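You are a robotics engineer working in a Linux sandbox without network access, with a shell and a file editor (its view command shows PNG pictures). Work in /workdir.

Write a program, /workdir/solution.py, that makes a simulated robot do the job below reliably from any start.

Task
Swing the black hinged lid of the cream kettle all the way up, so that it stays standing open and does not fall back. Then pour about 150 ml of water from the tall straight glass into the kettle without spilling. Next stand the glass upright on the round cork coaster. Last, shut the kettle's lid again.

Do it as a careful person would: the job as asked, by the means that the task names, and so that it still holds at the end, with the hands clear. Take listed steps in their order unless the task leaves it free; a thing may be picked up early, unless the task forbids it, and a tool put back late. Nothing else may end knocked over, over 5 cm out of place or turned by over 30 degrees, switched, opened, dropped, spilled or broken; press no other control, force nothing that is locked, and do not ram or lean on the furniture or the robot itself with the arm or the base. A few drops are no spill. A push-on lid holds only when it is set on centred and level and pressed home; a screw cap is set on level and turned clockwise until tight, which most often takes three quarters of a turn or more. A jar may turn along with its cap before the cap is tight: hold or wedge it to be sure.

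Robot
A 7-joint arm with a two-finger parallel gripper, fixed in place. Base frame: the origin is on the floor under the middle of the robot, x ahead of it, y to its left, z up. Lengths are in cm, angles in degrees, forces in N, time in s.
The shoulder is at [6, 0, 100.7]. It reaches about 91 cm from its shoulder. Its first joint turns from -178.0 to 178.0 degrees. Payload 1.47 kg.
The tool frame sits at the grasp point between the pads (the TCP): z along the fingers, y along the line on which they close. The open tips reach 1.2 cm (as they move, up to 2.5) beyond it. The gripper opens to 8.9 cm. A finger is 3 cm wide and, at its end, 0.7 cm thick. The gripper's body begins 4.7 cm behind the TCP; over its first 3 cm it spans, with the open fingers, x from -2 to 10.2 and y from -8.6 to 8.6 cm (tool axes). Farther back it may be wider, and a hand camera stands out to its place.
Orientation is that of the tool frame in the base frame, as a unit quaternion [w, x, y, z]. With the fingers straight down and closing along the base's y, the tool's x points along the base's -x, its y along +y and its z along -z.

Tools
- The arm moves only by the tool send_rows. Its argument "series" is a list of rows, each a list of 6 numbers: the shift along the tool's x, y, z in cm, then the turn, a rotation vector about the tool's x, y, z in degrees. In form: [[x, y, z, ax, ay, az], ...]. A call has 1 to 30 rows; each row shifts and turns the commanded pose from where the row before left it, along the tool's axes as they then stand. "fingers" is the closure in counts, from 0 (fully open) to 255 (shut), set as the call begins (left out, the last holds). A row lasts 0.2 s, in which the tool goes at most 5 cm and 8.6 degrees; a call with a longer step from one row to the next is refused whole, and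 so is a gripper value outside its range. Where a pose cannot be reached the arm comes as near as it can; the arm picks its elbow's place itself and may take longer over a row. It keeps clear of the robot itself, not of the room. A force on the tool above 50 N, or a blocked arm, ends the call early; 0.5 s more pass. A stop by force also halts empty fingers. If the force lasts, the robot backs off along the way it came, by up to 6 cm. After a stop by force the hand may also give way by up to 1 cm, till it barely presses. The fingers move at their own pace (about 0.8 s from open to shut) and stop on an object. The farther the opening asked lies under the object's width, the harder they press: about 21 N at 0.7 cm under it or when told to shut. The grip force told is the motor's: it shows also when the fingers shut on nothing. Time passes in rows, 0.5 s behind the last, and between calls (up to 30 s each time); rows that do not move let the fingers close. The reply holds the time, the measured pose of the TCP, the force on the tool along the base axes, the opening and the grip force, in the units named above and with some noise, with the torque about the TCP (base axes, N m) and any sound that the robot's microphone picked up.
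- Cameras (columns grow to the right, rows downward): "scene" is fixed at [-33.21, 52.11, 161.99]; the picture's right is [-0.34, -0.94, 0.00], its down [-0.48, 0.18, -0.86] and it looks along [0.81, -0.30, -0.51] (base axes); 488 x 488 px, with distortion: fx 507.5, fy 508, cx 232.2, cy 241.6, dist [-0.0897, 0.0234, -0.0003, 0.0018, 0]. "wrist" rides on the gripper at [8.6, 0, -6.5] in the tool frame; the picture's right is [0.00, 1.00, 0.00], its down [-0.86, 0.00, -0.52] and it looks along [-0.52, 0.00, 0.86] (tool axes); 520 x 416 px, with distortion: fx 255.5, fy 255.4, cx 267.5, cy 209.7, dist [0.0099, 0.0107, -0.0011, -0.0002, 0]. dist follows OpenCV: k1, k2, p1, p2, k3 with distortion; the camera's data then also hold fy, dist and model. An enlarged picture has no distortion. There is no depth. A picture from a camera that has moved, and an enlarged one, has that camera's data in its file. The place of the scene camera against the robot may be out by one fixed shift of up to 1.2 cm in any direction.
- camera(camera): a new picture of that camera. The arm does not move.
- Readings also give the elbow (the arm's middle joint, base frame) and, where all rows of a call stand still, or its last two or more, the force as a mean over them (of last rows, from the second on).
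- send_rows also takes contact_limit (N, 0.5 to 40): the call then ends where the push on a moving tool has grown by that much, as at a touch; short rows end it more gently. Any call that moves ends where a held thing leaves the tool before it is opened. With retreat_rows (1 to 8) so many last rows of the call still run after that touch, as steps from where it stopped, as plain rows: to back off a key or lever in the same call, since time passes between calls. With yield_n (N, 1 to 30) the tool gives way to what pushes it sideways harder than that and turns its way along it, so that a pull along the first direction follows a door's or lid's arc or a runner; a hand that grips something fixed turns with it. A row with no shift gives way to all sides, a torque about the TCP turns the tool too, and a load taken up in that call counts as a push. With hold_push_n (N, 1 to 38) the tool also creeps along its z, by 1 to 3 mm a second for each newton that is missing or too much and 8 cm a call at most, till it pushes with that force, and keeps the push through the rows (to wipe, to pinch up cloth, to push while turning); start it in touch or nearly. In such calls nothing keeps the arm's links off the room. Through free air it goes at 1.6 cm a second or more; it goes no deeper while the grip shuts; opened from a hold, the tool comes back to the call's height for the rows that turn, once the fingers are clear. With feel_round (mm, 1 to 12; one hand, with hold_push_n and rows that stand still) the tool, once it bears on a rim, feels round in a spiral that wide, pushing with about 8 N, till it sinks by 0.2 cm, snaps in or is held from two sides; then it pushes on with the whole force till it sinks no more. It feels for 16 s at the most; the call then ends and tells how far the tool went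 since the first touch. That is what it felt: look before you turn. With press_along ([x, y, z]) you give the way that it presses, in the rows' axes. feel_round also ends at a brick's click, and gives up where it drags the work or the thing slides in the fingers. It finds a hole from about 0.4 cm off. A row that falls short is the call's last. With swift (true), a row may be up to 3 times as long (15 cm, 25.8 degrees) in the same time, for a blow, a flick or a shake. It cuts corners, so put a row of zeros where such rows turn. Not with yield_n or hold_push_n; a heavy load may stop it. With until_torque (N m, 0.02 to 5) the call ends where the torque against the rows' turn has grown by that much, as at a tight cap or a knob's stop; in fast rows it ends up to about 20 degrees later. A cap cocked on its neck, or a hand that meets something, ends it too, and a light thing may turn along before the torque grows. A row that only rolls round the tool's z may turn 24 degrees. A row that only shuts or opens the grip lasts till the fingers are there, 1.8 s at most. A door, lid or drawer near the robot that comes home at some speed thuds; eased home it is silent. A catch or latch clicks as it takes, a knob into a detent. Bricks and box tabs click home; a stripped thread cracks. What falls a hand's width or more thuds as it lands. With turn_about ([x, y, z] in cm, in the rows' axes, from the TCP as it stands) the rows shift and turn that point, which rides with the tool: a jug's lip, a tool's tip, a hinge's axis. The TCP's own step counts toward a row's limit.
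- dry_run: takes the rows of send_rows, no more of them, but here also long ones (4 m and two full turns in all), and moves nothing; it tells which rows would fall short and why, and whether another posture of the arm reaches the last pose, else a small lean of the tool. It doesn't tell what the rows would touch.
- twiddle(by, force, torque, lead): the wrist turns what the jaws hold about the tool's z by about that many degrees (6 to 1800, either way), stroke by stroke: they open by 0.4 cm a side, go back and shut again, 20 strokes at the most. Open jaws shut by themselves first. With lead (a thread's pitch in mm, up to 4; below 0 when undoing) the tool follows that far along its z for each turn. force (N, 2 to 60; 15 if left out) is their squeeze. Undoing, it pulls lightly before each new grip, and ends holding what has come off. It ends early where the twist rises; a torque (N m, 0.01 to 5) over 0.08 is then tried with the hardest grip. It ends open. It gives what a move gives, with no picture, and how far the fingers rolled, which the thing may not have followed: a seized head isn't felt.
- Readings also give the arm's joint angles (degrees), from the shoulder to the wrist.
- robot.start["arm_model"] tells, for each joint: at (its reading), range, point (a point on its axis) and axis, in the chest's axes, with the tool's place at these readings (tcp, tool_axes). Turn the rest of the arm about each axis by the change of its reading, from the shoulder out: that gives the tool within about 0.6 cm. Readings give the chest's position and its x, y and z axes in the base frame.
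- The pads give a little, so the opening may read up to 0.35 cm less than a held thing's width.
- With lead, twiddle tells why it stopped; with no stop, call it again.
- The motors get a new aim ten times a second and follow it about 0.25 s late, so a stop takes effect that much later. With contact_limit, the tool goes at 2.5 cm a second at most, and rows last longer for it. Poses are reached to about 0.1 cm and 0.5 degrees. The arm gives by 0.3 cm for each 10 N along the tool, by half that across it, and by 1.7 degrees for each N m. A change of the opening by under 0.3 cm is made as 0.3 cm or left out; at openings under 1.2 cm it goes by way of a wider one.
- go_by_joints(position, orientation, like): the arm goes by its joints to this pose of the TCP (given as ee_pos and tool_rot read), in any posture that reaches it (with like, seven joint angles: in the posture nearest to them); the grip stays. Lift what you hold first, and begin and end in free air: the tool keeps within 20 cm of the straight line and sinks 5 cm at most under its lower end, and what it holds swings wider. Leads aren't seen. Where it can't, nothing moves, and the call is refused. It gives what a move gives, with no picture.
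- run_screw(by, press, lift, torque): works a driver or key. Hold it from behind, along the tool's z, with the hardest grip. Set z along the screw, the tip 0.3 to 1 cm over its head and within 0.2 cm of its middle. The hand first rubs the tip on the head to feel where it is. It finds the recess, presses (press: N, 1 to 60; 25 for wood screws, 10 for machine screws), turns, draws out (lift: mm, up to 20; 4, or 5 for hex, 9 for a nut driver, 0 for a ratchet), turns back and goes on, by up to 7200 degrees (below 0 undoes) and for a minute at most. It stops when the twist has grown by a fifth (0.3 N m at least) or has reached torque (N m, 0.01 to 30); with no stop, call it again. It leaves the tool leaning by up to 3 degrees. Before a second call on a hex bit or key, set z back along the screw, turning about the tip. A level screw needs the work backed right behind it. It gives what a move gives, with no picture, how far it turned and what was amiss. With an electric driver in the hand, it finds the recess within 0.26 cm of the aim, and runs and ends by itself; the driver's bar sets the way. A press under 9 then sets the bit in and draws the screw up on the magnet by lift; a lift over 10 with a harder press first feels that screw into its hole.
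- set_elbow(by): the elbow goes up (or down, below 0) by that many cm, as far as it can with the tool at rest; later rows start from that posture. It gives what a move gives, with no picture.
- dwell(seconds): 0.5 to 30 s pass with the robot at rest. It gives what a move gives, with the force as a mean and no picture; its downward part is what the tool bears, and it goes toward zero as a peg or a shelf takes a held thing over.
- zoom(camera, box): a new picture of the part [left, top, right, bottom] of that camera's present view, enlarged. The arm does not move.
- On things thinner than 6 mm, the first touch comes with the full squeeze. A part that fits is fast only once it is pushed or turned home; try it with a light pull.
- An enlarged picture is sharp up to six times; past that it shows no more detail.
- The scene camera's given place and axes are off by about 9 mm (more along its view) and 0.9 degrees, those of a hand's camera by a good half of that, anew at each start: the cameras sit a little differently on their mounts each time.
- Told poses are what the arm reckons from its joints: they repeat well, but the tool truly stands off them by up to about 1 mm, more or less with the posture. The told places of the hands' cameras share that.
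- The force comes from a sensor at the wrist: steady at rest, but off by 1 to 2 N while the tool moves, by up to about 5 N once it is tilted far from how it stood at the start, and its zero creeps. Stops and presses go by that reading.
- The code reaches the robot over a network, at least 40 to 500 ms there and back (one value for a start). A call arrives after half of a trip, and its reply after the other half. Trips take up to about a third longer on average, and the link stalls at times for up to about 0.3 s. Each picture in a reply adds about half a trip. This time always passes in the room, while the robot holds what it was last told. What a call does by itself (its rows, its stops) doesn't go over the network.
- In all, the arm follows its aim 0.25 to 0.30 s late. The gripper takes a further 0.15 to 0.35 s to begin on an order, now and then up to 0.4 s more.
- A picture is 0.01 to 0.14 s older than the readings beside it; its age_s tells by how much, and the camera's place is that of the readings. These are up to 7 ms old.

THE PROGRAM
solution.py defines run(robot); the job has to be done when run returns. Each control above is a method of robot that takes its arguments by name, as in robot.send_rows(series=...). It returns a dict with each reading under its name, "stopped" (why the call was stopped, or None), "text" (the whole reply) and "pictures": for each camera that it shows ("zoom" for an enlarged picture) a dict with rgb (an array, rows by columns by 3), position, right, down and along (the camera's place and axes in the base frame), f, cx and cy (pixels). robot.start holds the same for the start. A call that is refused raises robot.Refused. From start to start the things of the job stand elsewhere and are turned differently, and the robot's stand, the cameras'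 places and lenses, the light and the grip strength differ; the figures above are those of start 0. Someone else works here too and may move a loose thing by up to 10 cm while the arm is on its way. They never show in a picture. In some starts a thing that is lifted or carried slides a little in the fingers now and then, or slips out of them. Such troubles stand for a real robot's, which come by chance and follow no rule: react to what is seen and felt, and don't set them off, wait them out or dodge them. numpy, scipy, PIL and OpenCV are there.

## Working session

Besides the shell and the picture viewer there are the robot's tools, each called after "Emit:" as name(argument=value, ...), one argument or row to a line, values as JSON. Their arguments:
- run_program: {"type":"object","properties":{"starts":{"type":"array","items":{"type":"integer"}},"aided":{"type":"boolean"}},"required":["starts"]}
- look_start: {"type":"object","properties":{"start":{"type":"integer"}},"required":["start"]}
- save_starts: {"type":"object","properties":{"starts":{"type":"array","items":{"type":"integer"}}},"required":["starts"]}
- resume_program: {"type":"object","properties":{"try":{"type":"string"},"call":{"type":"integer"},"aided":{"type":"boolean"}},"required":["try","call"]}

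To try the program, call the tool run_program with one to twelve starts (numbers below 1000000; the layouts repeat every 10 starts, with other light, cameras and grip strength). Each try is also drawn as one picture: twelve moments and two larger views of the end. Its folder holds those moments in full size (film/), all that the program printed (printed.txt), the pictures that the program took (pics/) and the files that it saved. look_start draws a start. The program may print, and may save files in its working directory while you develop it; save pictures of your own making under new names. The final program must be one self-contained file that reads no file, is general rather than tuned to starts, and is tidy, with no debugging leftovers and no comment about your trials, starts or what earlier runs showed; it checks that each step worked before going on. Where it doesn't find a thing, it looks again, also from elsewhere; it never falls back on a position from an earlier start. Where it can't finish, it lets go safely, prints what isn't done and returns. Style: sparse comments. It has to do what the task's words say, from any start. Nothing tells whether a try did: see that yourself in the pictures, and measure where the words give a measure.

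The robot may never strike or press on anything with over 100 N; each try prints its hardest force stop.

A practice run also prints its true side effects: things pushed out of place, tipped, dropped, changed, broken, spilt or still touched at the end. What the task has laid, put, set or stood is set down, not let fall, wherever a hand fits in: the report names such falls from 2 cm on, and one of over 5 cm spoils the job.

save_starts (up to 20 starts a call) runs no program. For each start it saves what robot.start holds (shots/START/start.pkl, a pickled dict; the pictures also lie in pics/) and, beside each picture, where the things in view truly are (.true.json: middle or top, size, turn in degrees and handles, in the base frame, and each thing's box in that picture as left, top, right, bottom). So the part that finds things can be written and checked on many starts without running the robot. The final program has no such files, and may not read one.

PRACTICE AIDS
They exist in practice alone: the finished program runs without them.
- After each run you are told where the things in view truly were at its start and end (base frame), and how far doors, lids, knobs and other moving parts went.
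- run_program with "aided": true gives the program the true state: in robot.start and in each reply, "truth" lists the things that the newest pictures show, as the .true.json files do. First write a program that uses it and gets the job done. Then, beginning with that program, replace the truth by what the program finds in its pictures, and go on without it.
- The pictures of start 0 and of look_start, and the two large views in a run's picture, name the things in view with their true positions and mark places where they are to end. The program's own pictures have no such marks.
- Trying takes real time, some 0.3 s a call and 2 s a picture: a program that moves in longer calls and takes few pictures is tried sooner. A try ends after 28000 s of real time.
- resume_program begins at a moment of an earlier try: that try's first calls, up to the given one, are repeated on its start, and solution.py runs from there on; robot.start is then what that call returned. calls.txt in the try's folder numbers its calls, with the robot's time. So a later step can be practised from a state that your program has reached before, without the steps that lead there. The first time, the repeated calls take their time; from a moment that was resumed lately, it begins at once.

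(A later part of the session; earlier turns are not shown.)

```bash
cd /workdir/dev; cat job.py
```

```text
class Job:
    STEPS = ['open the lid', 'pour the water', 'stand the glass on the coaster', 'shut the lid']

    def __init__(self, robot):
        self.robot, self.arm = robot, Arm(robot)
        self.mount, self.top = np.zeros(6), USUAL_WORKTOP
        self.kettle = self.yaw = self.glass = self.coaster = self.goblet = None
        self.held = self.grasp_az = self.tare = self.weight = self.to_keep = None
        self.done = 0

    def look(self):
        return View(self.robot.camera(camera='wrist')['pictures']['wrist'], self.mount, self.arm.width)

    def zoom(self, box):
        return View(self.robot.zoom(camera='wrist', box=box)['pictures']['zoom'], self.mount)

    def over(self, point, height):
        return np.r_[point[:2], self.top + height]

    def side(self):
        """1 if the kettle's handle is on the right as the robot sees it, else -1."""
        return np.sign(heading(self.yaw + 90) @ (self.kettle - SHOULDER))

    def facing(self):
        """The heading along the lid's hinge that leads away from the robot."""
        return self.yaw + 90 * self.side()

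    def by_kettle(self, to_handle, ahead, height):
        return self.kettle + to_handle * heading(self.yaw) + ahead * heading(self.facing()) + height * UP

    def station(self, height=CARRY_HEIGHT, pitch=GRIP_PITCH):
        """A pose in front of the kettle, pointing straight away from the shoulder."""
        p = self.by_kettle(-6, -16, height)
        return p, aim(bearing(p), pitch)

    def things(self, glass=None):
        things = OWN_BODY + [[*self.kettle[:2], 7.6, self.top + 32], [*self.by_kettle(10, 0, 0)[:2], 3.5, self.top + 21]]
        return things + [[*p[:2], radius, self.top + height] for p, radius, height
                         in ((self.goblet, GOBLET_R, GOBLET_H), (glass, GLASS_R, GLASS_H)) if p is not None]

    # Finding things

    def spot_kettle(self):
        scene = View(self.robot.start['pictures']['scene'])
        hints = [bearing(p) for _, p in kettle_guesses(scene, SHOULDER, self.top) if 45 < apart(p, SHOULDER) < 85]
        yaws = np.arange(0, 360, 4) if self.yaw is None else self.yaw + np.arange(-45, 46, 3)
        for az in hints + [45, 0, 90, -45, -90]:
            self.arm.travel((self.over(SHOULDER + 42 * heading(az), 41), aim(az, 40)))
            view = self.look()
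            for _, guess in kettle_guesses(view, SHOULDER, self.top):
                foot, yaw, quality = fit_kettle([view], guess, yaws)
                if quality > .45 and apart(foot, SHOULDER) < 85:
                    self.kettle, self.yaw = foot, yaw
                    return
        raise Trouble('the kettle is nowhere to be seen')

    def survey(self):
        """Pictures of the worktop in front of the kettle, from several sides."""
        az, views = bearing(self.kettle), []
        for side, out, height, turned, pitch, roll in (
                (0, 43, 40, 0, 60, 0), (0, 43, 40, 0, 60, 65), (0, 43, 40, 0, 60, -65), (-16, 47, 35, 20, 35, 0),
                (20, 47, 35, -15, 35, 0), (0, 42, 31, 0, 28, 0), (0, 28, 36, 0, 55, 0)):
            pose = self.over(SHOULDER + out * heading(az + side), height), aim(az + turned, pitch) @ rot(UP, roll)
            q = self.arm.posture(pose)
            if q is not None and self.arm.kin.clearance(q, self.things(), self.top) > 2:
                self.arm.by_joints(q)
                views.append(self.look())
        return views

    def get_bearings(self):
        self.spot_kettle()
        views = self.survey()
        mount, top, agree = calibrate(views, self.by_kettle(0, -20, 0))
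        if agree < 40:
            raise Trouble('the pictures of the worktop do not agree')
        self.mount, self.top = mount, top
        foot, yaw, quality = fit_kettle(views, self.over(self.kettle, 0), self.yaw + np.arange(-15, 16, 3))
        if quality < .45:
            raise Trouble('the kettle cannot be made out')
        self.kettle, self.yaw = foot, yaw
        self.find_loose_things(views)

    def find_loose_things(self, views):
        middle = self.by_kettle(0, -25, 0)
        score, rim = find_ring(views, middle, self.top + GOBLET_H - .1, GOBLET_RIM_R, 32)
        self.goblet = self.over(rim, 0) if score > .35 else None
        self.coaster = self.see_coaster(views, middle, 32)
        self.glass = self.see_glass(views, middle, 32)

    def see_coaster(self, views, near, reach):
        score, middle = find_coaster(views, near, self.top, reach)
        expected = self.coaster is not None and apart(middle, self.coaster) < 2
        return middle if score > (.55 if expected else .8) else None

    def see_glass(self, views, near, reach, least=.25):
        """The glass's foot point, on the worktop or on the coaster, or None."""
        score, rim = find_ring(views, near, self.top + GLASS_H - .1, GLASS_R - .12, reach)
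        base = 0
        if self.coaster is not None:
            raised = find_ring(views, self.coaster, self.top + COASTER_H + GLASS_H - .1, GLASS_R - .12, COASTER_R)
            if apart(raised[1], self.coaster) < COASTER_R and raised[0] > .7 * score:
                (score, rim), base = raised, COASTER_H
        return self.over(rim, base) if score > least else None

    def search(self, what):
        if getattr(self, what) is None:
            self.find_loose_things(self.survey())
        if getattr(self, what) is None:
            raise Trouble(f'the {what} is nowhere to be seen')
        return getattr(self, what)

    def check_kettle(self, view):
        foot, _, quality = fit_kettle([view], self.kettle, [self.yaw])
        if quality < .4 or apart(foot, self.kettle) > 1:
            raise Trouble('the kettle is not where it was')

    # The lid

    def knob_pose(self, angle, back=0.):
        """The hand's pose on the knob with the lid raised by this angle, or drawn back from there."""
        R = aim(self.facing(), 45)
        knob, hinge = (self.kettle + rot(UP, self.yaw) @ p for p in (KNOB, HINGE))
        p = knob - UP - R @ [-1.5, 0, 2.45] + back * (UP - .6 * heading(self.facing()))
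        swing = rot(heading(self.yaw + 90), angle)
        return hinge + swing @ (p - hinge), swing @ R

    def lid_is_up(self):
        self.arm.travel(self.station(30))
        view = self.look()
        self.check_kettle(view)
        return lid_stands(view, self.kettle, self.yaw)

    def swing_lid(self, start, end):
        arm, away = self.arm, -heading(self.facing())
        p, R = self.knob_pose(start, 6)
        q = arm.posture(self.knob_pose(0, 6))
        path = [] if q is None else arm.kin.path(q, [(p + 3 * UP + 6 * away, R)])
        if not path:
            raise Trouble('the lid is out of reach')
        arm.by_joints(path[-1])
        arm.move((p, R), fingers=counts(4))
        try:
            if start == 0:
                self.check_kettle(self.look())
            arm.move(self.knob_pose(start, 2.5))
            arm.move(self.knob_pose(start), .7, contact_limit=5)
            if abs(arm.grip(0) - KNOB_WIDTH) > .5:
                raise Trouble('the fingers missed the knob')
            if not arm.follow([self.knob_pose(start + (end - start) * s) for s in eased(30)], contact_limit=15):
                raise Trouble('the lid did not swing all the way')
        finally:
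            arm.grip(3.7)
            arm.move((arm.p - 5 * arm.R[:, 2], arm.R), 1.5)
            arm.move((arm.p + 5 * UP + 6 * away, arm.R), fingers=0)

    def open_lid(self):
        if not self.lid_is_up():
            self.swing_lid(0, LID_SWING)
            if not self.lid_is_up():
                raise Trouble('the lid does not stay open')

    def shut_lid(self):
        self.swing_lid(LID_SWING if self.lid_is_up() else 0, -1)
        if self.lid_is_up():
            raise Trouble('the lid does not shut')

    # Taking the glass

    def approach(self, foot, az):
        """Poses to look down on a glass, to wait in front of it, to hold it and to carry it."""
        p, R = foot + GRIP_HEIGHT * UP, aim(az, GRIP_PITCH)
        hover = p - 6 * heading(az) + 15 * UP, aim(az, 50)
        return hover, (p - 9 * R[:, 2], R), (p, R), (self.over(p, CARRY_HEIGHT), R)

    def plan_grasp(self):
        """Headings to take the glass along, each with the joint angles to start from, the safest first."""
        kin, options = self.arm.kin, []
        for offset in range(-60, 61, 10):
            az, side = bearing(self.glass) + offset, np.clip(offset / 25, -1, 1)
            hover, ready, grasp, lifted = self.approach(self.glass, az)
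            q = kin.solve(ready, [bearing(ready[0] - 25 * heading(az)), 10, 0, 140, -70 * side, -60, 30 * side], 20)
            rise = [] if q is None else kin.path(q, [hover])
            if rise:
                way = rise + list(np.linspace(self.arm.q, rise[-1], 10))
                carry = kin.path(q, [grasp, lifted, self.station()])
                margin = min(kin.margin(way, self.things(self.glass), self.top), kin.margin(carry, self.things(), self.top))
                options.append((min(margin, 3) - abs(offset - 25) / 100, az, rise[-1]))
        return [option[1:] for option in sorted(options, key=lambda option: -option[0]) if option[0] > -1.5]

    def hover_over_glass(self):
        """Goes above the glass, following it if it stands elsewhere by now; returns the heading to take it along."""
        for _ in range(4):
            planned = self.search('glass')
            for az, q in self.plan_grasp()[:4]:
                self.arm.by_joints(q)
                if self.arm.reaches([*self.approach(planned, az)[1:], self.station()]):
                    break
            else:
                raise Trouble('the glass is out of reach')
            self.glass = self.see_glass([self.look()], planned, 13, .5)
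            if self.glass is not None and apart(self.glass, planned) < 2:
                return az
        raise Trouble('the glass is not where it was')

    def take_glass(self):
        arm = self.arm
        self.grasp_az = self.hover_over_glass()
        _, ready, grasp, lifted = self.approach(self.glass, self.grasp_az)
        arm.move(ready, fingers=0)
        nearer = self.see_glass([self.look()], self.glass, 3)
        if nearer is None or apart(nearer, self.glass) > 1.4:
            raise Trouble('the glass is not where it was')
        arm.follow(between((arm.p, arm.R), grasp, 1), contact_limit=4)
        if np.linalg.norm(arm.p - grasp[0]) > .8:
            raise Trouble('something is in the way of the fingers')
        self.tare = arm.load()
        if abs(arm.grip(0) - 2 * GLASS_R) > .7:
            raise Trouble('the fingers missed the glass')
        self.held = arm.R.T @ (self.glass + GLASS_H * UP - arm.p) * [1, 0, 1], arm.R.T @ UP
        arm.move(lifted, .8)

    def has_glass(self):
        return self.held is not None and abs(self.arm.width - 2 * GLASS_R) < .7

    def glass_in_hand(self):
        """The middle of the held glass's rim and the glass's axis."""
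        return self.arm.p + self.arm.R @ self.held[0], self.arm.R @ self.held[1]

    def note_grip(self, view):
        """Notes where the glass sits in the fingers."""
        arm = self.arm
        if not self.has_glass():
            raise Trouble('the glass slipped out of the fingers')
        near, axis = self.glass_in_hand()
        rim = find_held_rim(view, near, axis)
        if np.linalg.norm(rim - near) > 4.5:
            raise Trouble('the glass cannot be made out between the fingers')
        self.held = arm.R.T @ (rim - arm.p) * [1, 0, 1], self.held[1]

    def read_level(self):
        """The water (ml) in the upright glass, or None if that is unclear; also notes if the glass has turned."""
        self.weight = self.arm.load(1.5) - self.tare
        self.note_grip(self.look())
        rim, axis = self.glass_in_hand()
        water, quality = find_water(self.zoom(WATER_BOX), rim, axis)
        depth = np.linalg.norm(rim - water)
        if quality > .6 and np.linalg.norm(rim - water - depth * axis) > .35:
            self.held = self.held[0], self.arm.R.T @ (rim - water) / depth * [1, 0, 1]
        return np.pi * BORE_R ** 2 * (BORE_DEPTH - depth) if quality > .45 else None

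    # Pouring

    def tipped(self, roll, spare=0.):
        """The level hand, rolled towards the handle, with the lip as low over the mouth as glass and fingers allow."""
        height = np.interp(roll, [0, 20, 30, 40, 50, 60, 70, 80, 90], [18.5, 17.5, 15, 12, 10, 8.3, 7, 5.7, 4.4])
        lip = self.by_kettle(np.interp(roll, [0, 40], [-4.5, -2.7]), -.4, LID_Z + height + spare)
        az = self.facing() + 12 * self.side()
        R = rot(heading(az), roll * self.side()) @ aim(az, 0)
        return lip - GLASS_R * self.side() * R[:, 1] - R @ self.held[0], R

    def roll_for(self, volume):
        """The hand's roll at which the glass can hold just this much."""
        return np.degrees(np.arccos(min(np.cos(np.radians(tilt_for(volume))) / self.held[1][0], 1)))

    def check_seat(self):
        rim, axis = self.held
        if abs(rim @ axis - GLASS_H + GRIP_HEIGHT) > 1.5 or abs(np.degrees(np.arcsin(-axis[2])) - GRIP_PITCH) > 8:
            raise Trouble('the glass has slid in the fingers')

    def tip_glass(self, water, to_hold):
        """Tips the glass over the kettle, slowly once the water runs; returns what it could hold at the lowest."""
        arm = self.arm
        self.check_seat()
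        arm.move(self.station(24, 0), 2, 2.5)
        view = self.look()
        self.note_grip(view)
        self.check_seat()
        self.check_kettle(view)
        if not lid_stands(view, self.kettle, self.yaw):
            raise Trouble('the lid is not open')
        arm.move(self.station(33, 0), 2)
        arm.move(self.tipped(0), 2)
        last = self.roll_for(to_hold)
        first = min(self.roll_for(water), last) - 3
        arm.follow([self.tipped(roll) for roll in np.r_[first * eased(30), np.arange(first, last, .5), [last] * 15]])
        tilt = np.degrees(np.arccos(min(self.glass_in_hand()[1][2], 1)))
        roll = np.degrees(np.arccos(min(arm.R[2, 0], 1)))
        arm.follow([self.tipped(roll * (1 - s), 1.5 * s) for s in np.sin(np.linspace(0, np.pi / 2, 46)[1:])])
        self.return_to_station()
        return capacity(tilt)

    def return_to_station(self):
        if self.arm.p[2] > self.top + 26:
            self.arm.move(self.station(33, 0), 2)
            self.arm.move(self.station(24, 0), 2)
        self.arm.move(self.station(), 2, 2.5)

    def pour(self):
        """The tilt decides how much stays in the glass; the level is read before and after."""
        readings = [self.read_level()]
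        self.check_seat()
        self.arm.move(self.station(), 2, 4)
        readings.append(self.read_level())
        weighed = (self.weight - EMPTY_GLASS_N) * ML_PER_N
        water = min([ml for ml in readings if ml is not None] or [weighed], key=lambda ml: abs(ml - weighed))
        if self.to_keep is None:
            self.to_keep = max(water - TARGET_ML, 5)
        lagging = 5
        for _ in range(4):
            if water < self.to_keep + 10:
                return
            held_back = self.tip_glass(water, self.to_keep - lagging)
            seen = self.read_level()
            water = min(water, held_back + 4 if seen is None else min(seen, held_back + 25))
            lagging = np.clip(water - held_back - 6, 3, 14)
        if water >= self.to_keep + 10:
            raise Trouble('too little water runs out')

    # Setting the glass down

    def peek(self, az):
        """A pose from which the camera sees the coaster past the held glass."""
        return self.coaster - 8.5 * heading(az) + 15 * UP, aim(az, 50)

    def plan_placing(self):
        kin, options = self.arm.kin, []
        for offset in range(-60, 61, 10):
            az = bearing(self.coaster) + offset
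            hover, ready, grasp, lifted = self.approach(self.coaster, az)
            stops = [lifted, self.peek(az), lifted, grasp, ready, hover]
            margin = kin.margin(kin.path(self.arm.q, stops), self.things(), self.top)
            options.append((min(margin, 3) - abs(offset - 25) / 100, az, stops))
        for margin, az, stops in sorted(options, key=lambda option: -option[0]):
            if margin > -1.5 and self.arm.reaches(stops):
                return az
        raise Trouble('the coaster is out of reach')

    def carry_to_coaster(self):
        """Brings the glass above the coaster, following it if it lies elsewhere by now; returns the hand's heading."""
        for _ in range(3):
            az, planned = self.plan_placing(), self.coaster
            lifted = self.approach(planned, az)[3]
            self.arm.move(lifted, 2, 4)
            self.arm.move(self.peek(az), 2, 4)
            seen = self.see_coaster([self.look()], planned, 13)
            self.arm.move(lifted, 2, 4)
            if seen is None:
                break
            if apart(seen, planned) < 1.5:
                self.coaster = (seen + planned) / 2
                return az
            self.coaster = seen
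        raise Trouble('the coaster is not where it was')

    def stand_glass(self, foot, az):
        """Lowers the glass until it stands; a touch that comes early counts only if it is felt twice."""
        arm = self.arm
        R = aim(az, GRIP_PITCH)
        R = turn(np.cross(R @ self.held[1], UP)) @ R
        p = foot + GLASS_H * UP - R @ self.held[0]
        arm.move((np.r_[p[:2], max(p[2] + 2, min(arm.p[2], self.top + CARRY_HEIGHT))], R), 2, 4)
        self.glass, self.grasp_az = foot, az
        for _ in range(5):
            start = arm.p[2]
            steps = np.arange(start - .25, min(p[2], start) - 2, -.25)
            touched = not arm.follow([(np.r_[p[:2], z], R) for z in steps], contact_limit=2.5)
            if not self.has_glass() or touched and (arm.p[2] < p[2] + .4 or start - arm.p[2] < .3):
                return
        raise Trouble('the glass finds nothing to stand on')

    def back_off(self):
        """Opens the hand, draws it back and up; returns what the camera sees on the way."""
        arm, views = self.arm, []
        self.held = None
        if arm.p[2] < self.top + 20:
            arm.grip(OPEN)
            hover, ready, _, _ = self.approach(self.over(self.glass, 0), self.grasp_az)
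            for pose, step in (((np.r_[ready[0][:2], max(ready[0][2], arm.p[2])], arm.R), 1.5), (hover, 3.5)):
                arm.follow(between((arm.p, arm.R), pose, step))
                views.append(self.look())
        return views

    def on_coaster(self):
        return self.glass is not None and self.coaster is not None and apart(self.glass, self.coaster) < 2.2

    def place_glass(self):
        az = self.carry_to_coaster()
        self.note_grip(self.look())
        self.stand_glass(self.coaster, az)
        views = self.back_off()
        self.glass = self.see_glass(views[1:], self.coaster, 8, .5)
        coaster = self.see_coaster(views, self.coaster, 8)
        if coaster is None or self.glass is None or apart(self.glass, coaster) > 2.5:
            raise Trouble('the glass does not stand on the coaster')

    # The whole job

    def work(self):
        """Takes a fresh look at everything and does what is left to do."""
        self.get_bearings()
        if self.done < 2 or not self.on_coaster():
            self.done = min(self.done, 2)
            self.search('coaster')
            if self.done < 2:
                self.open_lid()
                self.done = 1
            self.take_glass()
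            if self.done < 2:
                self.pour()
                self.done = 2
            self.place_glass()
        self.done = 3
        self.shut_lid()
        self.done = 4

    def let_go(self):
        """Stands a held glass back where it stood and brings the hand into free air."""
        if self.has_glass():
            if self.arm.p[2] > self.top + 20:
                self.return_to_station()
            self.stand_glass(self.glass, self.grasp_az)
        self.back_off()


def run(robot):
    job = Job(robot)
    for _ in range(8):
        try:
            return job.work()
        except (Trouble, robot.Refused) as trouble:
            reason = trouble
        for _ in range(3):
            try:
                job.let_go()
                break
            except (Trouble, robot.Refused) as trouble:
                reason = trouble
        else:
            break
    print(f"Not done: {', '.join(job.STEPS[job.done:])} ({reason})")
```

```bash
cd /workdir/dev; cat vis.py; cat dbg.py; cat build.sh
```

```text
"""Opens the kettle, pours 150 ml into it from the tall glass, stands the glass on the coaster, shuts the lid."""
import cv2
import numpy as np
from scipy.optimize import brentq, least_squares
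from scipy.spatial.transform import Rotation as Rot

TARGET_ML = 150.
UP = np.array([0., 0., 1.])

# The robot: shoulder, hand camera, the hand as balls (x, y, z, radius), its mast and base as cylinders.
SHOULDER = np.array([6., 0., 0.])
CAM_AT = np.array([8.6, 0., -6.5])
CAM_AXES = np.array([[0, -.857, -.516], [1, 0, 0], [0, -.516, .857]])
HAND = np.array([[0, 0, -24.7, 5], [0, 0, -17, 5], [0, 0, -10, 5.7], [-5.5, 0, -10, 2.7], [8.6, 0, -6.5, 1.8],
                 [0, 6.6, -6, 2.2], [0, -6.6, -6, 2.2], [0, 5, 0, 1.8], [0, -5, 0, 1.8]])
OWN_BODY = [[-6, 16, 2.5, 200], [6, 0, 6.3, 107]]
OPEN = 8.89

# Sizes of things. The kettle's axes start on the worktop under its middle, with x towards the handle.
USUAL_WORKTOP = 91.
LID_Z, LID_R, LID_SWING = 21.3, 5.9, 82.
MOUTH_Z, MOUTH_R = 21.05, 5.5
KNOB, HINGE, KNOB_WIDTH = np.array([-1.3, 0, 23.8]), np.array([6.17, 0, 21.5]), 2.4
HANDLE = np.array([[7.7, 0, 19.45], [8.4, 0, 19.5], [9.1, 0, 19.5], [9.9, 0, 19.4], [10.7, 0, 19.], [11.4, 0, 18.4],
                   [11.9, 0, 17.5], [12.2, 0, 16.3], [12.3, 0, 15.], [12.35, 0, 13.5], [12.4, 0, 12.]])
HANDLE_R = 1.17
COASTER_R, COASTER_H = 5., .6
GLASS_H, GLASS_R, BORE_R, BORE_DEPTH = 15., 3.17, 2.9, 13.8
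GOBLET_H, GOBLET_RIM_R, GOBLET_R = 17., 3.15, 4.3
EMPTY_GLASS_N, ML_PER_N = 2.85, 102.

GRIP_HEIGHT, GRIP_PITCH, CARRY_HEIGHT = 8., 20., 12.5
WATER_BOX = [130, 160, 410, 400]


def turn(rotvec):
    return cv2.Rodrigues(np.asarray(rotvec, float))[0]


def frame(z, x_hint):
    y = np.cross(z, x_hint)
    y = y / np.linalg.norm(y)
    return np.column_stack([np.cross(y, z), y, z])


def blur(img, sigma):
    return cv2.GaussianBlur(img, (0, 0), sigma)


def circle(radius, n):
    a = np.arange(n) * 2 * np.pi / n
    return radius * np.column_stack([np.cos(a), np.sin(a), np.zeros(n)])


class View:
    """One picture with its camera model; mount is the camera's error (shift, turn) in its own axes."""

    def __init__(self, pic, mount=np.zeros(6), opening=None):
        self.rgb = np.asarray(pic['rgb'], np.float32)
        self.grey = self.rgb.mean(2)
        self.f = np.array([pic['f'], pic.get('fy', pic['f'])], float)
        self.c = np.array([pic['cx'], pic['cy']], float) - 0.5
        self.dist = np.array(pic.get('dist', np.zeros(5)), float)
        u, _, vt = np.linalg.svd(np.column_stack([pic['right'], pic['down'], pic['along']]))
        self.told = np.array(pic['position'], float), u @ vt
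        self.correct(np.zeros(6))
        self.free = np.ones(self.grey.shape, np.float32)
        if opening is not None:
            self.mask_fingers(opening)
        self.correct(mount)

    def correct(self, mount):
        pos, axes = self.told
        self.pos, self.axes = pos + axes @ mount[:3], axes @ turn(np.radians(mount[3:]))

    def mask_fingers(self, opening):
        gap, tip = opening / 2 - .6, 3.2 - 1.3 * (opening / 8.9) ** 2
        for side in (-1, 1):
            tool = np.array([[x, side * y, z] for x in (-2., 2.1)
                             for y, z in ((gap, tip), (gap + 2, tip), (gap - .5, -5), (gap + 6, -5))])
            uv = self.project(self.pos + (tool - CAM_AT) @ CAM_AXES @ self.axes.T)
            cv2.fillConvexPoly(self.free, cv2.convexHull(uv.astype(np.int32)), 0)

    def keep_only(self, outline):
        inside = np.zeros_like(self.free)
        self.free *= cv2.fillConvexPoly(inside, cv2.convexHull(self.project(outline).astype(np.int32)), 1)

    def project(self, points):
        cam = (points - self.pos) @ self.axes
        xy = np.clip(cam[..., :2] / np.maximum(cam[..., 2:], 1e-3), -2, 2)
        x, y = xy[..., 0], xy[..., 1]
        k1, k2, p1, p2, k3 = self.dist
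        r2 = x * x + y * y
        k = 1 + r2 * (k1 + r2 * (k2 + r2 * k3))
        bent = np.stack([x * k + 2 * p1 * x * y + p2 * (r2 + 2 * x * x),
                         y * k + 2 * p2 * x * y + p1 * (r2 + 2 * y * y)], -1)
        return np.where(cam[..., 2:] > 1e-3, bent * self.f + self.c, -1e3)

    def sample(self, img, points):
        """The picture's values at 3D points, and where these are in sight."""
        uv = self.project(points).astype(np.float32)
        flat = uv.reshape(-1, uv.shape[-2], 2)
        values = cv2.remap(img, flat, None, cv2.INTER_LINEAR, borderMode=cv2.BORDER_REPLICATE)
        seen = cv2.remap(self.free, flat, None, cv2.INTER_LINEAR) > .99
        return values.reshape(uv.shape[:-1] + img.shape[2:]), seen.reshape(uv.shape[:-1])


def grid(centre, half, step):
    s = np.arange(-half, half + step / 2, step)
    x, y = np.meshgrid(s, s)
    return centre + np.stack([x, y, 0 * x], -1)


def grain(view, plane):
    """Fine texture of a picture laid onto a level plane."""
    img, seen = view.sample(np.log(blur(view.grey, .6) + 10), plane)
    return np.clip(blur(img, 1) - blur(img, 5), -.08, .08), seen


def match_grain(a, b, reach, half=14):
    """Places (column, row) that show the same texture in two top views, each with a 2x2 weight."""
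    found = []
    edge = half + reach
    whole = cv2.erode((a[1] & b[1]).astype(np.uint8), np.ones((2 * half + 9,) * 2, np.uint8))
    for y in range(edge, len(whole) - edge, half):
        for x in range(edge, len(whole) - edge, half):
            if not whole[y, x]:
                continue
            fit = cv2.matchTemplate(b[0][y - edge:y + edge + 1, x - edge:x + edge + 1],
                                    a[0][y - half:y + half + 1, x - half:x + half + 1], cv2.TM_CCOEFF_NORMED)
            _, best, _, (i, j) = cv2.minMaxLoc(fit)
            if best < .6 or not (0 < i < 2 * reach and 0 < j < 2 * reach):
                continue
            n = fit[j - 1:j + 2, i - 1:i + 2].astype(float)
            xy = (n[0, 2] + n[2, 0] - n[0, 0] - n[2, 2]) / 4
            bend = np.array([[2 * best - n[1, 0] - n[1, 2], xy], [xy, 2 * best - n[0, 1] - n[2, 1]]])
            if np.linalg.eigvalsh(bend)[0] > .01:
                peak = np.linalg.solve(bend, [(n[1, 2] - n[1, 0]) / 2, (n[2, 1] - n[0, 1]) / 2])
                weight = np.linalg.cholesky(bend / (1.05 - best)).T
                found.append(([x, y], np.array([x + i - reach, y + j - reach]) + peak, weight))
    return found


def calibrate(views, centre, step=.18):
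    """The hand camera's mount error and the worktop's height, such that all views agree on its grain."""
    x = np.r_[np.zeros(6), centre[2]]
    prior, spread = x.copy(), np.array([.4, .4, .4, .5, .5, .5, 1.])
    for reach, scales in ((14, (4, 1.5)), (6, (1.5, .6)), (3, (.5,))):
        plane = grid(np.r_[centre[:2], x[6]], 30, step)
        tops = [grain(v, plane) for v in views]
        pairs = []
        for i, a in enumerate(views):
            for j, b in enumerate(views[:i]):
                found = match_grain(tops[i], tops[j], reach)
                if len(found) > 3:
                    pa, pb, weight = map(np.array, zip(*found))
                    rays = [(plane[0, 0] + step * np.c_[p, np.zeros(len(p))] - v.pos) @ v.axes for p, v in ((pa, a), (pb, b))]
                    pairs.append((a, b, rays, weight))
        if not pairs:
            return x[:6], x[6], 0

        def misfit(x):
            for v in views:
                v.correct(x[:6])
            out = []
            for a, b, rays, weight in pairs:
                hits = []
                for v, ray in zip((a, b), rays):
                    ray = ray @ v.axes.T
                    hits.append(v.pos[:2] + ray[:, :2] * (x[6] - v.pos[2]) / ray[:, 2:])
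                out.append(np.einsum('nij,nj->ni', weight, hits[0] - hits[1]) / step)
            return np.concatenate(out)

        for scale in scales:
            for _ in range(4):
                trust = 1 / (1 + (misfit(x) ** 2).sum(1, keepdims=True) / scale ** 2)
                x = least_squares(lambda x: np.r_[(misfit(x) * trust).ravel(), (x - prior) / spread], x, max_nfev=3).x
        agree = int((np.linalg.norm(misfit(x), axis=1) < .5).sum())
    return x[:6], x[6], agree


def peaks(score, count, apart):
    """The highest places of a map as (score, row, column), at least apart cells from each other."""
    score, out = score.astype(np.float32), []
    for _ in range(count):
        _, best, _, (i, j) = cv2.minMaxLoc(score)
        out.append((best, j, i))
        cv2.circle(score, (i, j), apart, -1e3, -1)
    return out


def best_place(plane, score):
    return score.max(), plane.reshape(-1, 3)[score.argmax()]


def kettle_guesses(view, centre, top):
    """Places where a dark disc at lid height stands free on a light body."""
    plane = grid(np.r_[centre[:2], top + LID_Z], 85, 1.)
    light = np.log(blur(view.grey, 1) + 10)
    towards = (view.pos - plane) * [1, 1, 0]
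    towards /= np.linalg.norm(towards, axis=2, keepdims=True) + 1e-6
    across = np.cross(UP, towards)
    lid = [view.sample(light, plane + d) for d in np.r_[circle(1.8, 4), circle(3.9, 10)]]
    around = [view.sample(light, plane + d)[0] for d in circle(8.2, 14)]
    body = [view.sample(light, plane + (6 + .075 * drop) * (np.cos(a) * towards + np.sin(a) * across) - drop * UP)[0]
            for a in (-.7, -.25, .25, .7) for drop in (3, 7, 11, 15)]
    dark = np.quantile([v for v, _ in lid], .8, axis=0)
    score = np.minimum(np.quantile(around, .3, axis=0) - dark, .6) + np.quantile(body, .3, axis=0) - dark
    score[np.mean([s for _, s in lid], axis=0) < .9] = 0
    return [(s, plane[j, i] - LID_Z * UP) for s, j, i in peaks(blur(score.astype(np.float32), .7), 3, 10) if s > .8]


def handle_outline(view, foot, yaw):
    mid = foot + HANDLE @ rot(UP, yaw).T
    side = np.cross(np.gradient(mid, axis=0), mid - view.pos)
    side /= np.linalg.norm(side, axis=1, keepdims=True)
    return np.r_[mid - HANDLE_R * side, mid + HANDLE_R * side], np.r_[-side, side]


def kettle_outline(view, foot, yaw, opened):
    """Points on the edges of the handle and of the lid or the open mouth, each with its outward direction."""
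    out = circle(1, 60)[np.r_[4:22, 39:57]] @ rot(UP, yaw).T
    z, radius = (MOUTH_Z, MOUTH_R) if opened else (LID_Z, LID_R)
    points, normals = handle_outline(view, foot, yaw)
    return np.r_[foot + z * UP + radius * out, points], np.r_[out, normals]


def step_edges(view, img, points, normals, reach):
    """How far along each normal the picture rises most steeply, and how clear that step is (0 to 1)."""
    s = np.linspace(-reach - .3, reach + .3, int(2 * reach / .04) + 16)
    values, seen = view.sample(img, points[:, None] + s[:, None] * normals[:, None])
    slope = np.gradient(cv2.GaussianBlur(values, (15, 1), 2), axis=1)[:, 7:-7]
    k = slope.argmax(1) + 7
    rows = np.arange(len(k))
    inner, outer = values[rows, k - 7], values[rows, k + 7]
    clear = np.clip((outer - inner) / (outer + inner + 20) * 5, 0, 1)
    return s[k], clear * seen.all(1) * (k > 7) * (k < len(s) - 8), seen.all(1)


def fit_outline(views, foot, yaws, opened):
    def handle_contrast(yaw):
        total = 0
        for v in views:
            p, n = handle_outline(v, foot, yaw)
            (inner, outer), seen = v.sample(np.log(v.grey + 10), np.array([p - HANDLE_R * n, p + .9 * n]))
            total += (np.clip(outer - inner, -.5, .5) * seen.all(0)).sum()
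        return total

    x = np.array([foot[0], foot[1], max(yaws, key=handle_contrast), 0.])
    for reach in (1.6, 1.6, .9, .5, .4):
        found = []
        for v in views:
            p, n = kettle_outline(v, np.r_[x[:2], foot[2]], x[2], opened)
            s, clear, seen = step_edges(v, v.grey, p, n, reach)
            found.append((p + s[:, None] * n, n, clear, seen))

        def misfit(x):
            return np.concatenate([((kettle_outline(v, np.r_[x[:2], foot[2]], x[2], opened)[0] - p) * n).sum(1) + x[3]
                                   for v, (p, n, _, _) in zip(views, found)])

        clear, seen = (np.concatenate([f[k] for f in found]) for k in (2, 3))
        x = least_squares(lambda x: np.r_[misfit(x) * clear, x[3]], x, loss='cauchy', f_scale=reach / 5).x
    good = (np.abs(misfit(x)) < .2) & (clear > .3)
    return np.r_[x[:2], foot[2]], x[2], good.sum() / max(seen.sum(), 45)


def fit_kettle(views, foot, yaws):
    """The kettle's foot point and the direction of its handle, with the share of its outline that fits."""
    return max((fit_outline(views, foot, yaws, opened) for opened in (False, True)), key=lambda fit: fit[2])


def ring_map(view, plane, radius, step):
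    """For each place of a level plane: how well a thin dark ring lies round it, and how much of it is in sight."""
    img, seen = view.sample(np.log(view.grey + 10), plane)
    img = blur(img, .7)
    gap = max(.3, 2.4 * np.linalg.norm(view.pos - plane[len(plane) // 2, len(plane) // 2]) / view.f[0]) / step

    def moved(a, d):
        return cv2.warpAffine(a, np.float32([[1, 0, -d[0]], [0, 1, -d[1]]]), a.shape[::-1])

    seen = cv2.erode(seen.astype(np.float32), np.ones((7, 7)))
    total, sight = np.zeros_like(img), np.zeros_like(img)
    for d in circle(1, 48)[:24]:
        dip = np.clip(np.minimum(moved(img, d * gap), moved(img, -d * gap)) - img, -.04, .16) / .16 * seen
        for end in (-d, d):
            total += moved(dip, end * radius / step) / 48
            sight += moved(seen, end * radius / step) / 48
    return total, sight


def find_ring(views, centre, z, radius, reach):
    """The clearest glass rim at height z as (score, middle); a score of 1 is a clear ring in every view."""
    step = .12 if reach > 15 else .08
    plane = grid(np.r_[centre[:2], z], reach + radius + 1, step)
    maps = [ring_map(v, plane, radius, step) for v in views]
    return best_place(plane, sum(m[0] for m in maps) / np.maximum(sum(m[1] for m in maps), min(.45 * len(views) + .35, 1.7)))


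def cork_map(view, plane, step):
    """For each place of the worktop: how much a disc round it looks like cork, and how much of it is in sight."""
    rgb, seen = view.sample(view.rgb, plane)
    log = np.log(rgb + 10)
    warm = blur(log[..., 0] - log[..., 2], 1.5)
    red = blur(log[..., 0] - log[..., 1], 1.5)
    woody = (warm > .25) & (red > .2 * warm) & (red < .65 * warm) & seen
    fine = blur(log[..., 1], .15 / step) - blur(log[..., 1], .45 / step)
    gy, gx = np.gradient(fine)
    xx, yy, xy = (blur(a, .5 / step) for a in (gx * gx, gy * gy, gx * gy))
    speckle = np.sqrt(np.maximum((xx + yy) / 2 - np.hypot((xx - yy) / 2, xy), 1e-9))
    usual = np.median(speckle[woody]) if woody.any() else 1.
    cork = np.clip(np.log(speckle / usual) - .15, 0, .6) / .6 * woody

    def disc(a, radius):
        kernel = cv2.getStructuringElement(cv2.MORPH_ELLIPSE, (2 * round(radius / step) + 1,) * 2)
        return cv2.filter2D(a.astype(np.float32), -1, kernel.astype(np.float32), borderType=cv2.BORDER_CONSTANT) / kernel.sum()

    return disc(cork, COASTER_R), disc(seen, COASTER_R)


def find_coaster(views, centre, top, reach, step=.15):
    plane = grid(np.r_[centre[:2], top + COASTER_H], reach + COASTER_R + 2, step)
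    maps = [cork_map(v, plane, step) for v in views]
    return best_place(plane, sum(m[0] for m in maps) / np.maximum(sum(m[1] for m in maps), min(.4 * len(views) + .45, 1.7)))


def best_circle(view, img, middles, ring, offsets, rate):
    """Of many middles for a circle, the one at which the picture rates best across its edge."""
    scores = []
    for layer in middles:
        samples = [view.sample(img, layer[:, None] + ring * (1 + d / np.linalg.norm(ring[0]))) for d in offsets]
        scores.append((rate(*[values for values, _ in samples]) * samples[-1][1]).sum(1))
    return middles.reshape(-1, 3)[np.argmax(scores)]


def fit_circle(view, img, middle, ring, reaches):
    """Refines the middle of a circle that is darker inside than outside; also gives the share of it that fits."""
    out = ring / np.linalg.norm(ring[0])
    for reach in reaches:
        points = middle + ring
        s, clear, seen = step_edges(view, img, points, out, reach)
        edge, uv = view.project(points + s[:, None] * out), view.project(points)
        along = np.roll(uv, 1, 0) - np.roll(uv, -1, 0)
        normal = along[:, ::-1] * [1, -1] / (np.linalg.norm(along, axis=1, keepdims=True) + 1e-6)
        normal *= ((points - view.pos) @ view.axes[:, 2:]) / view.f[0]

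        def misfit(middle):
            return ((view.project(middle + ring) - edge) * normal).sum(1)

        middle = least_squares(lambda x: misfit(x) * clear, middle, loss='cauchy', f_scale=reach / 6).x
    return middle, ((np.abs(misfit(middle)) < .05) & (clear > .2)).sum() / max(seen.sum(), 45)


def offsets_along(view, ahead, aside, step):
    """A level patch of shifts along and across the camera's view."""
    right = view.axes[:, 0]
    return np.array([a * np.cross(UP, right) + b * right for a in np.arange(-ahead, ahead + .01, step)
                     for b in np.arange(-aside, aside + .01, step)])


def find_held_rim(view, near, axis):
    """The middle of the rim of a glass between the fingers."""
    light, ring = np.log(blur(view.grey, 1) + 10), circle(1, 90) @ frame(axis, [1, 0, 0]).T
    middles = near + np.arange(-4, 1.3, .12)[:, None, None] * axis + offsets_along(view, 1.8, .48, .12)
    middle = best_circle(view, light, middles, (GLASS_R - .08) * ring[::2], (-.35, 0, .25),
                         lambda inner, band, outer: np.clip(np.minimum(inner, outer) - band, -.1, .4))
    return fit_circle(view, view.grey, middle, GLASS_R * ring, (.25, .15, .12))[0]


def find_water(view, rim, axis):
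    """The middle of the water's surface, seen through the mouth as a disc with a greenish edge."""
    log = np.log(blur(view.rgb, 1.5) + 10)
    red = log[..., 0] - log[..., 1]
    view.keep_only(rim + circle(BORE_R - .1, 40) @ frame(axis, [1, 0, 0]).T)
    middles = rim - np.arange(1, BORE_DEPTH + .3, .15)[:, None, None] * axis + offsets_along(view, 1.5, .5, .1)
    middle = best_circle(view, red, middles, circle(BORE_R, 45), (-.4, -.08, .12),
                         lambda inner, edge, outer: np.clip(outer - edge, -.05, .07) + np.clip(inner - edge, -.02, .03))
    return fit_circle(view, 100 + 300 * (red - np.median(red)), middle, circle(BORE_R, 90), (.2, .12, .12))


def lid_stands(view, foot, yaw):
    """Whether the place of the raised lid is dark against the wall."""
    disc = np.r_[circle(1.5, 6), circle(3.2, 12)] - [HINGE[0], 0, 0]
    raised = HINGE + disc @ rot(np.array([0., 1, 0]), LID_SWING).T
    lid, _ = view.sample(view.grey, foot + raised @ rot(UP, yaw).T)
    return bool(np.quantile(lid, .6) < .65 * np.quantile(view.grey, .75))


def capacity(tilt):
    """The water (ml) that the glass can hold when it is tipped by this angle."""
    x = (np.arange(200) + .5) / 100 - 1
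    depth = np.maximum(BORE_DEPTH - BORE_R * (1 - x) * np.tan(np.radians(tilt)), 0)
    return float((2 * np.sqrt(1 - x * x) * depth).sum() / 100 * BORE_R ** 2)


def tilt_for(volume):
    return brentq(lambda tilt: capacity(tilt) - np.clip(volume, 5, capacity(1)), 0, 89.5)


# ---- dev only ----
import time as _time, sys as _sys, pickle as _pickle
np.set_printoptions(precision=2, suppress=True, linewidth=200)
_LOG, _PICS, _OUT = [], [], []
def _log(*a): _LOG.append(' '.join(f'{x:.2f}' if isinstance(x, (float, np.floating)) else str(x) for x in a))
def _wrap(owner, name, show):
    f = getattr(owner, name) if owner else globals()[name]
    def g(*a, **k):
        r = f(*a, **k)
        try: _log(f'[{name}]', *show(r, *a, **k))
        except Exception as e: _log(name, 'LOGERR', e)
        return r
    setattr(owner, name, g) if owner else globals().__setitem__(name, g)
_wrap(None, 'calibrate', lambda r, *a, **k: r)
_wrap(None, 'fit_kettle', lambda r, *a, **k: (len(a[0]), *r))
_wrap(None, 'find_ring', lambda r, *a, **k: (len(a[0]), *r))
_wrap(None, 'find_coaster', lambda r, *a, **k: (len(a[0]), *r))
_wrap(None, 'lid_stands', lambda r, *a, **k: (r,))
_wrap(None, 'find_held_rim', lambda r, v, near, axis: (r - near,))
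_wrap(None, 'find_water', lambda r, v, rim, axis: (r[0] - rim, r[1]))
_wrap(Arm, 'reaches', lambda r, *a: (r, '.'))
_wrap(Arm, 'grip', lambda r, *a: (float(a[1]), r, a[0].last['wrist_force'], a[0].last.get('heard', '')))
_wrap(Arm, 'load', lambda r, *a: (r,))
_wrap(Arm, 'by_joints', lambda r, s, q, *a: (q.round(), (s.q - q).round() if np.abs(s.q - q).max() > 3 else '', s.last['t'], s.last['stopped'] or ''))
_wrap(Arm, 'follow', lambda r, s, poses, **k: (r, len(poses), s.q.round(), 'err', s.p - poses[-1][0], s.last['t'], s.last['wrist_force'], s.last['wrist_torque'], s.width, (s.last['stopped'] or '')[:90], s.last.get('heard', '')))
def _cg(r, s):
    _OUT.append('?' if r is None else f'{r:.0f}')
    return r, s.held[0], s.held[1], s.weight
_wrap(Job, 'read_level', _cg)
_wrap(Job, 'tip_glass', lambda r, s, w, t: (float(w), float(t), r))
_read = Arm.read
def _r(s, reply):
    s.last = reply
    if reply.get('heard'): _OUT.append(f"<{reply['heard']}>")
    return _read(s, reply)
Arm.read = _r
def _pic(name):
    f = getattr(Job, name)
    def g(s, *a):
        v = f(s, *a)
        _PICS.append(dict(by=_sys._getframe(1).f_code.co_name, box=a, p=s.arm.p, R=s.arm.R, width=None if a else s.arm.width, mount=s.mount, top=s.top, held=s.held, kettle=s.kettle, yaw=s.yaw, glass=s.glass, coaster=s.coaster))
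        _log('PIC', len(_PICS), _PICS[-1]['by'])
        return v
    setattr(Job, name, g)
_pic('look'); _pic('zoom')
def _ti(s, *a):
    Exception.__init__(s, *a); _log('TROUBLE', *a); _OUT.append(f'!{a[0]}!')
Trouble.__init__ = _ti
_run = run
def run(robot):
    try:
        _run(robot)
    finally:
        open('log.txt', 'w').write('\n'.join(_LOG))
        _pickle.dump(_PICS, open('pics.pkl', 'wb'))
        print(' '.join(_OUT))
cd /workdir; cat dev/vis.py dev/arm.py dev/job.py > dev/sol.py; cp dev/sol.py solution.py; [ -n "$1" ] && cat dev/dbg.py >> solution.py; python3 -c "import ast;ast.parse(open('solution.py').read())"
```

```bash
cd /workdir; ls; ls runs 2>/dev/null | tail -20; cat dev/data.py
```

```text
dev
pics
runs
shots
solution.py
start0
011_start10
011_start14
011_start16
012_start14
013_start11
013_start12
013_start14
013_start19
014_start133
014_start20
014_start21
014_start22
014_start23
014_start24
014_start247
014_start25
014_start26
014_start27
014_start28
014_start29
import json, glob, pickle, numpy as np
from PIL import Image
def pic(f):
    p=json.load(open(f[:-4]+'.json')); p['rgb']=np.array(Image.open(f).convert('RGB')); return p
def pics(run, kind): return [pic(f) for f in sorted(glob.glob(f'{run}/pics/*_{kind}.png'))]
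def truth(s):
    T={}
    for c in ['scene','wrist']:
        for th in json.load(open(f'shots/{s%10}/pics/000_{c}.true.json'))['things']: T.setdefault(th['name'],th)
    lid=T['kettle lid']; a=np.radians(T['kettle']['yaw']); ex=np.array([np.cos(a),np.sin(a),0]); ey=np.array([-ex[1],ex[0],0])
    c=np.array(lid['centre'])
    return dict(c=c,ex=ex,ey=ey,yaw=T['kettle']['yaw'],glass=np.array(T['tall glass']['centre']),coaster=np.array(T['coaster']['top']),goblet=c+18*ex-15.1*ey,knob=np.array(lid['handles'][0]),pivot=np.array(lid['pivot']))
np.set_printoptions(precision=2, suppress=True, linewidth=200)
def shots(run, by=None):
    meta=pickle.load(open(f'{run}/pics.pkl','rb')); fs=[f for f in sorted(glob.glob(f'{run}/pics/*.png')) if '000_' not in f and 'scene' not in f]
    assert len(fs)==len(meta),(run,len(fs),len(meta))
    return [dict(m,file=f) for m,f in zip(meta,fs) if by is None or m['by']==by]
def runs(*ns): return [r for n in ns for r in sorted(glob.glob(f'runs/{n:03d}_start*'),key=lambda r:int(r.split('start')[1]))]
def view(m):
    import sol
    return sol.View(pic(m['file']),m['mount'],m['width'])
def sheet(ims,cols,out='/tmp/m.png'):
    ims=list(ims)+[np.zeros_like(ims[0])]*(-len(ims)%cols)
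    Image.fromarray(np.vstack([np.hstack(ims[i:i+cols]) for i in range(0,len(ims),cols)]).astype(np.uint8)).save(out)
```

```bash
cd /workdir; r=runs/014_start24; ls $r; head -30 $r/log.txt; head -40 $r/calls.txt | cut -c1-400
```

```text
calls.txt
film
film.png
log.txt
pics
pics.pkl
printed.txt
solution.py
[by_joints] [ 87. -37.   0. 115.   0.  52.  -0.] [ -99.   12.   51.  -43. -128. -133.  148.] 7.80 
PIC 1 spot_kettle
[fit_kettle] 1 [ 5.94 65.33 91.  ] 360.67 0.79
TROUBLE the arm finds no way
TROUBLE the arm finds no way
TROUBLE the arm finds no way
TROUBLE the arm finds no way
TROUBLE the arm finds no way
TROUBLE the arm finds no way
TROUBLE the arm finds no way
TROUBLE the arm finds no way1 2.2 s go_by_joints
2 7.8 s go_by_joints
3 7.9 s camera
```

```bash
cd /workdir; for r in runs/014_* runs/013_*; do echo $r; head -2 $r/log.txt | cut -c1-200; sed -n 1,3p $r/calls.txt | cut -c1-300; done
```

```text
runs/014_start133
[by_joints] [ 44. -37.  -0. 115.  -0.  52.   0.] [  95.   13.  -50.  -42.  132. -131. -150.] 6.40 
PIC 1 spot_kettle
1 2.2 s go_by_joints
2 6.4 s go_by_joints
3 6.5 s camera
runs/014_start20
[by_joints] [ 44. -37.  -0. 115.   0.  52.  -0.] [-27.  -2.  15.  -1.  22.   3. -16.] 5.00 
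PIC 1 spot_kettle
1 1.8 s go_by_joints
2 3.5 s go_by_joints
3 5.0 s go_by_joints
runs/014_start21
[by_joints] [ 47. -37.  -0. 115.  -0.  52.   0.] [  94.   14.  -51.  -43.  132. -130. -150.] 6.70 
PIC 1 spot_kettle
1 2.3 s go_by_joints
2 6.7 s go_by_joints
3 6.8 s camera
runs/014_start22
[by_joints] [ -6. -37.   0. 115.   0.  52.   0.] [ 104.    9.  -50.  -42.  123. -135. -146.] 7.80 
PIC 1 spot_kettle
1 2.3 s go_by_joints
2 7.8 s go_by_joints
3 7.9 s camera
runs/014_start23
[by_joints] [ 42. -37.  -0. 115.   0.  52.   0.] [  97.   13.  -51.  -43.  130. -132. -149.] 7.40 
PIC 1 spot_kettle
1 2.2 s go_by_joints
2 7.4 s go_by_joints
3 7.7 s camera
runs/014_start24
[by_joints] [ 87. -37.   0. 115.   0.  52.  -0.] [ -99.   12.   51.  -43. -128. -133.  148.] 7.80 
PIC 1 spot_kettle
1 2.2 s go_by_joints
2 7.8 s go_by_joints
3 7.9 s camera
runs/014_start247
[by_joints] [ 40. -37.   0. 115.  -0.  52.   0.] [ -98.   12.   51.  -43. -128. -132.  148.] 6.50 
PIC 1 spot_kettle
1 1.8 s go_by_joints
2 6.5 s go_by_joints
3 6.5 s camera
runs/014_start25
[by_joints] [ 46. -37.  -0. 115.   0.  52.  -0.] [  94.   14.  -51.  -43.  133. -130. -151.] 7.00 
PIC 1 spot_kettle
1 2.2 s go_by_joints
2 7.0 s go_by_joints
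3 7.2 s camera
runs/014_start26
[by_joints] [ 48. -37.  -0. 115.   0.  52.  -0.]  4.80 
PIC 1 spot_kettle
1 2.4 s go_by_joints
2 4.8 s go_by_joints
3 5.0 s camera
runs/014_start27
[by_joints] [ 39. -37.  -0. 115.  -0.  52.   0.] [  98.   12.  -50.  -43.  128. -132. -148.] 8.10 
PIC 1 spot_kettle
1 2.1 s go_by_joints
2 8.1 s go_by_joints
3 8.1 s camera
runs/014_start28
[by_joints] [ 44. -37.  -0. 115.   0.  52.   0.] [  97.   12.  -51.  -43.  130. -132. -149.] 8.40 
PIC 1 spot_kettle
1 2.0 s go_by_joints
2 8.4 s go_by_joints
3 8.6 s camera
runs/014_start29
[by_joints] [ 40. -37.  -0. 115.   0.  52.   0.] [  97.   12.  -50.  -42.  129. -132. -149.] 7.00 
PIC 1 spot_kettle
1 2.3 s go_by_joints
2 7.0 s go_by_joints
3 7.3 s camera
runs/013_start11
[by_joints] [ 47. -37.  -0. 115.  -0.  52.   0.] [-26.  -2.  14.  -1.  21.   3. -15.] 4.90 
PIC 1 spot_kettle
1 1.8 s go_by_joints
2 3.5 s go_by_joints
3 4.9 s go_by_joints
runs/013_start12
[by_joints] [ -6. -37.   0. 115.   0.  52.  -0.] [-48.  -7.  24.  -2.  38.  10. -27.] 6.20 
PIC 1 spot_kettle
1 1.9 s go_by_joints
2 3.8 s go_by_joints
3 6.2 s go_by_joints
runs/013_start14
[by_joints] [ 89. -37.   0. 115.  -0.  52.   0.]  4.70 
PIC 1 spot_kettle
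1 2.3 s go_by_joints
2 4.7 s go_by_joints
3 4.9 s camera
runs/013_start19
[by_joints] [ 40. -37.  -0. 115.   0.  52.  -0.]  7.20 
[by_joints] [ 40. -37.  -0. 115.   0.  52.  -0.]  7.20 
1 2.0 s go_by_joints
2 3.9 s go_by_joints
3 5.7 s go_by_joints
```

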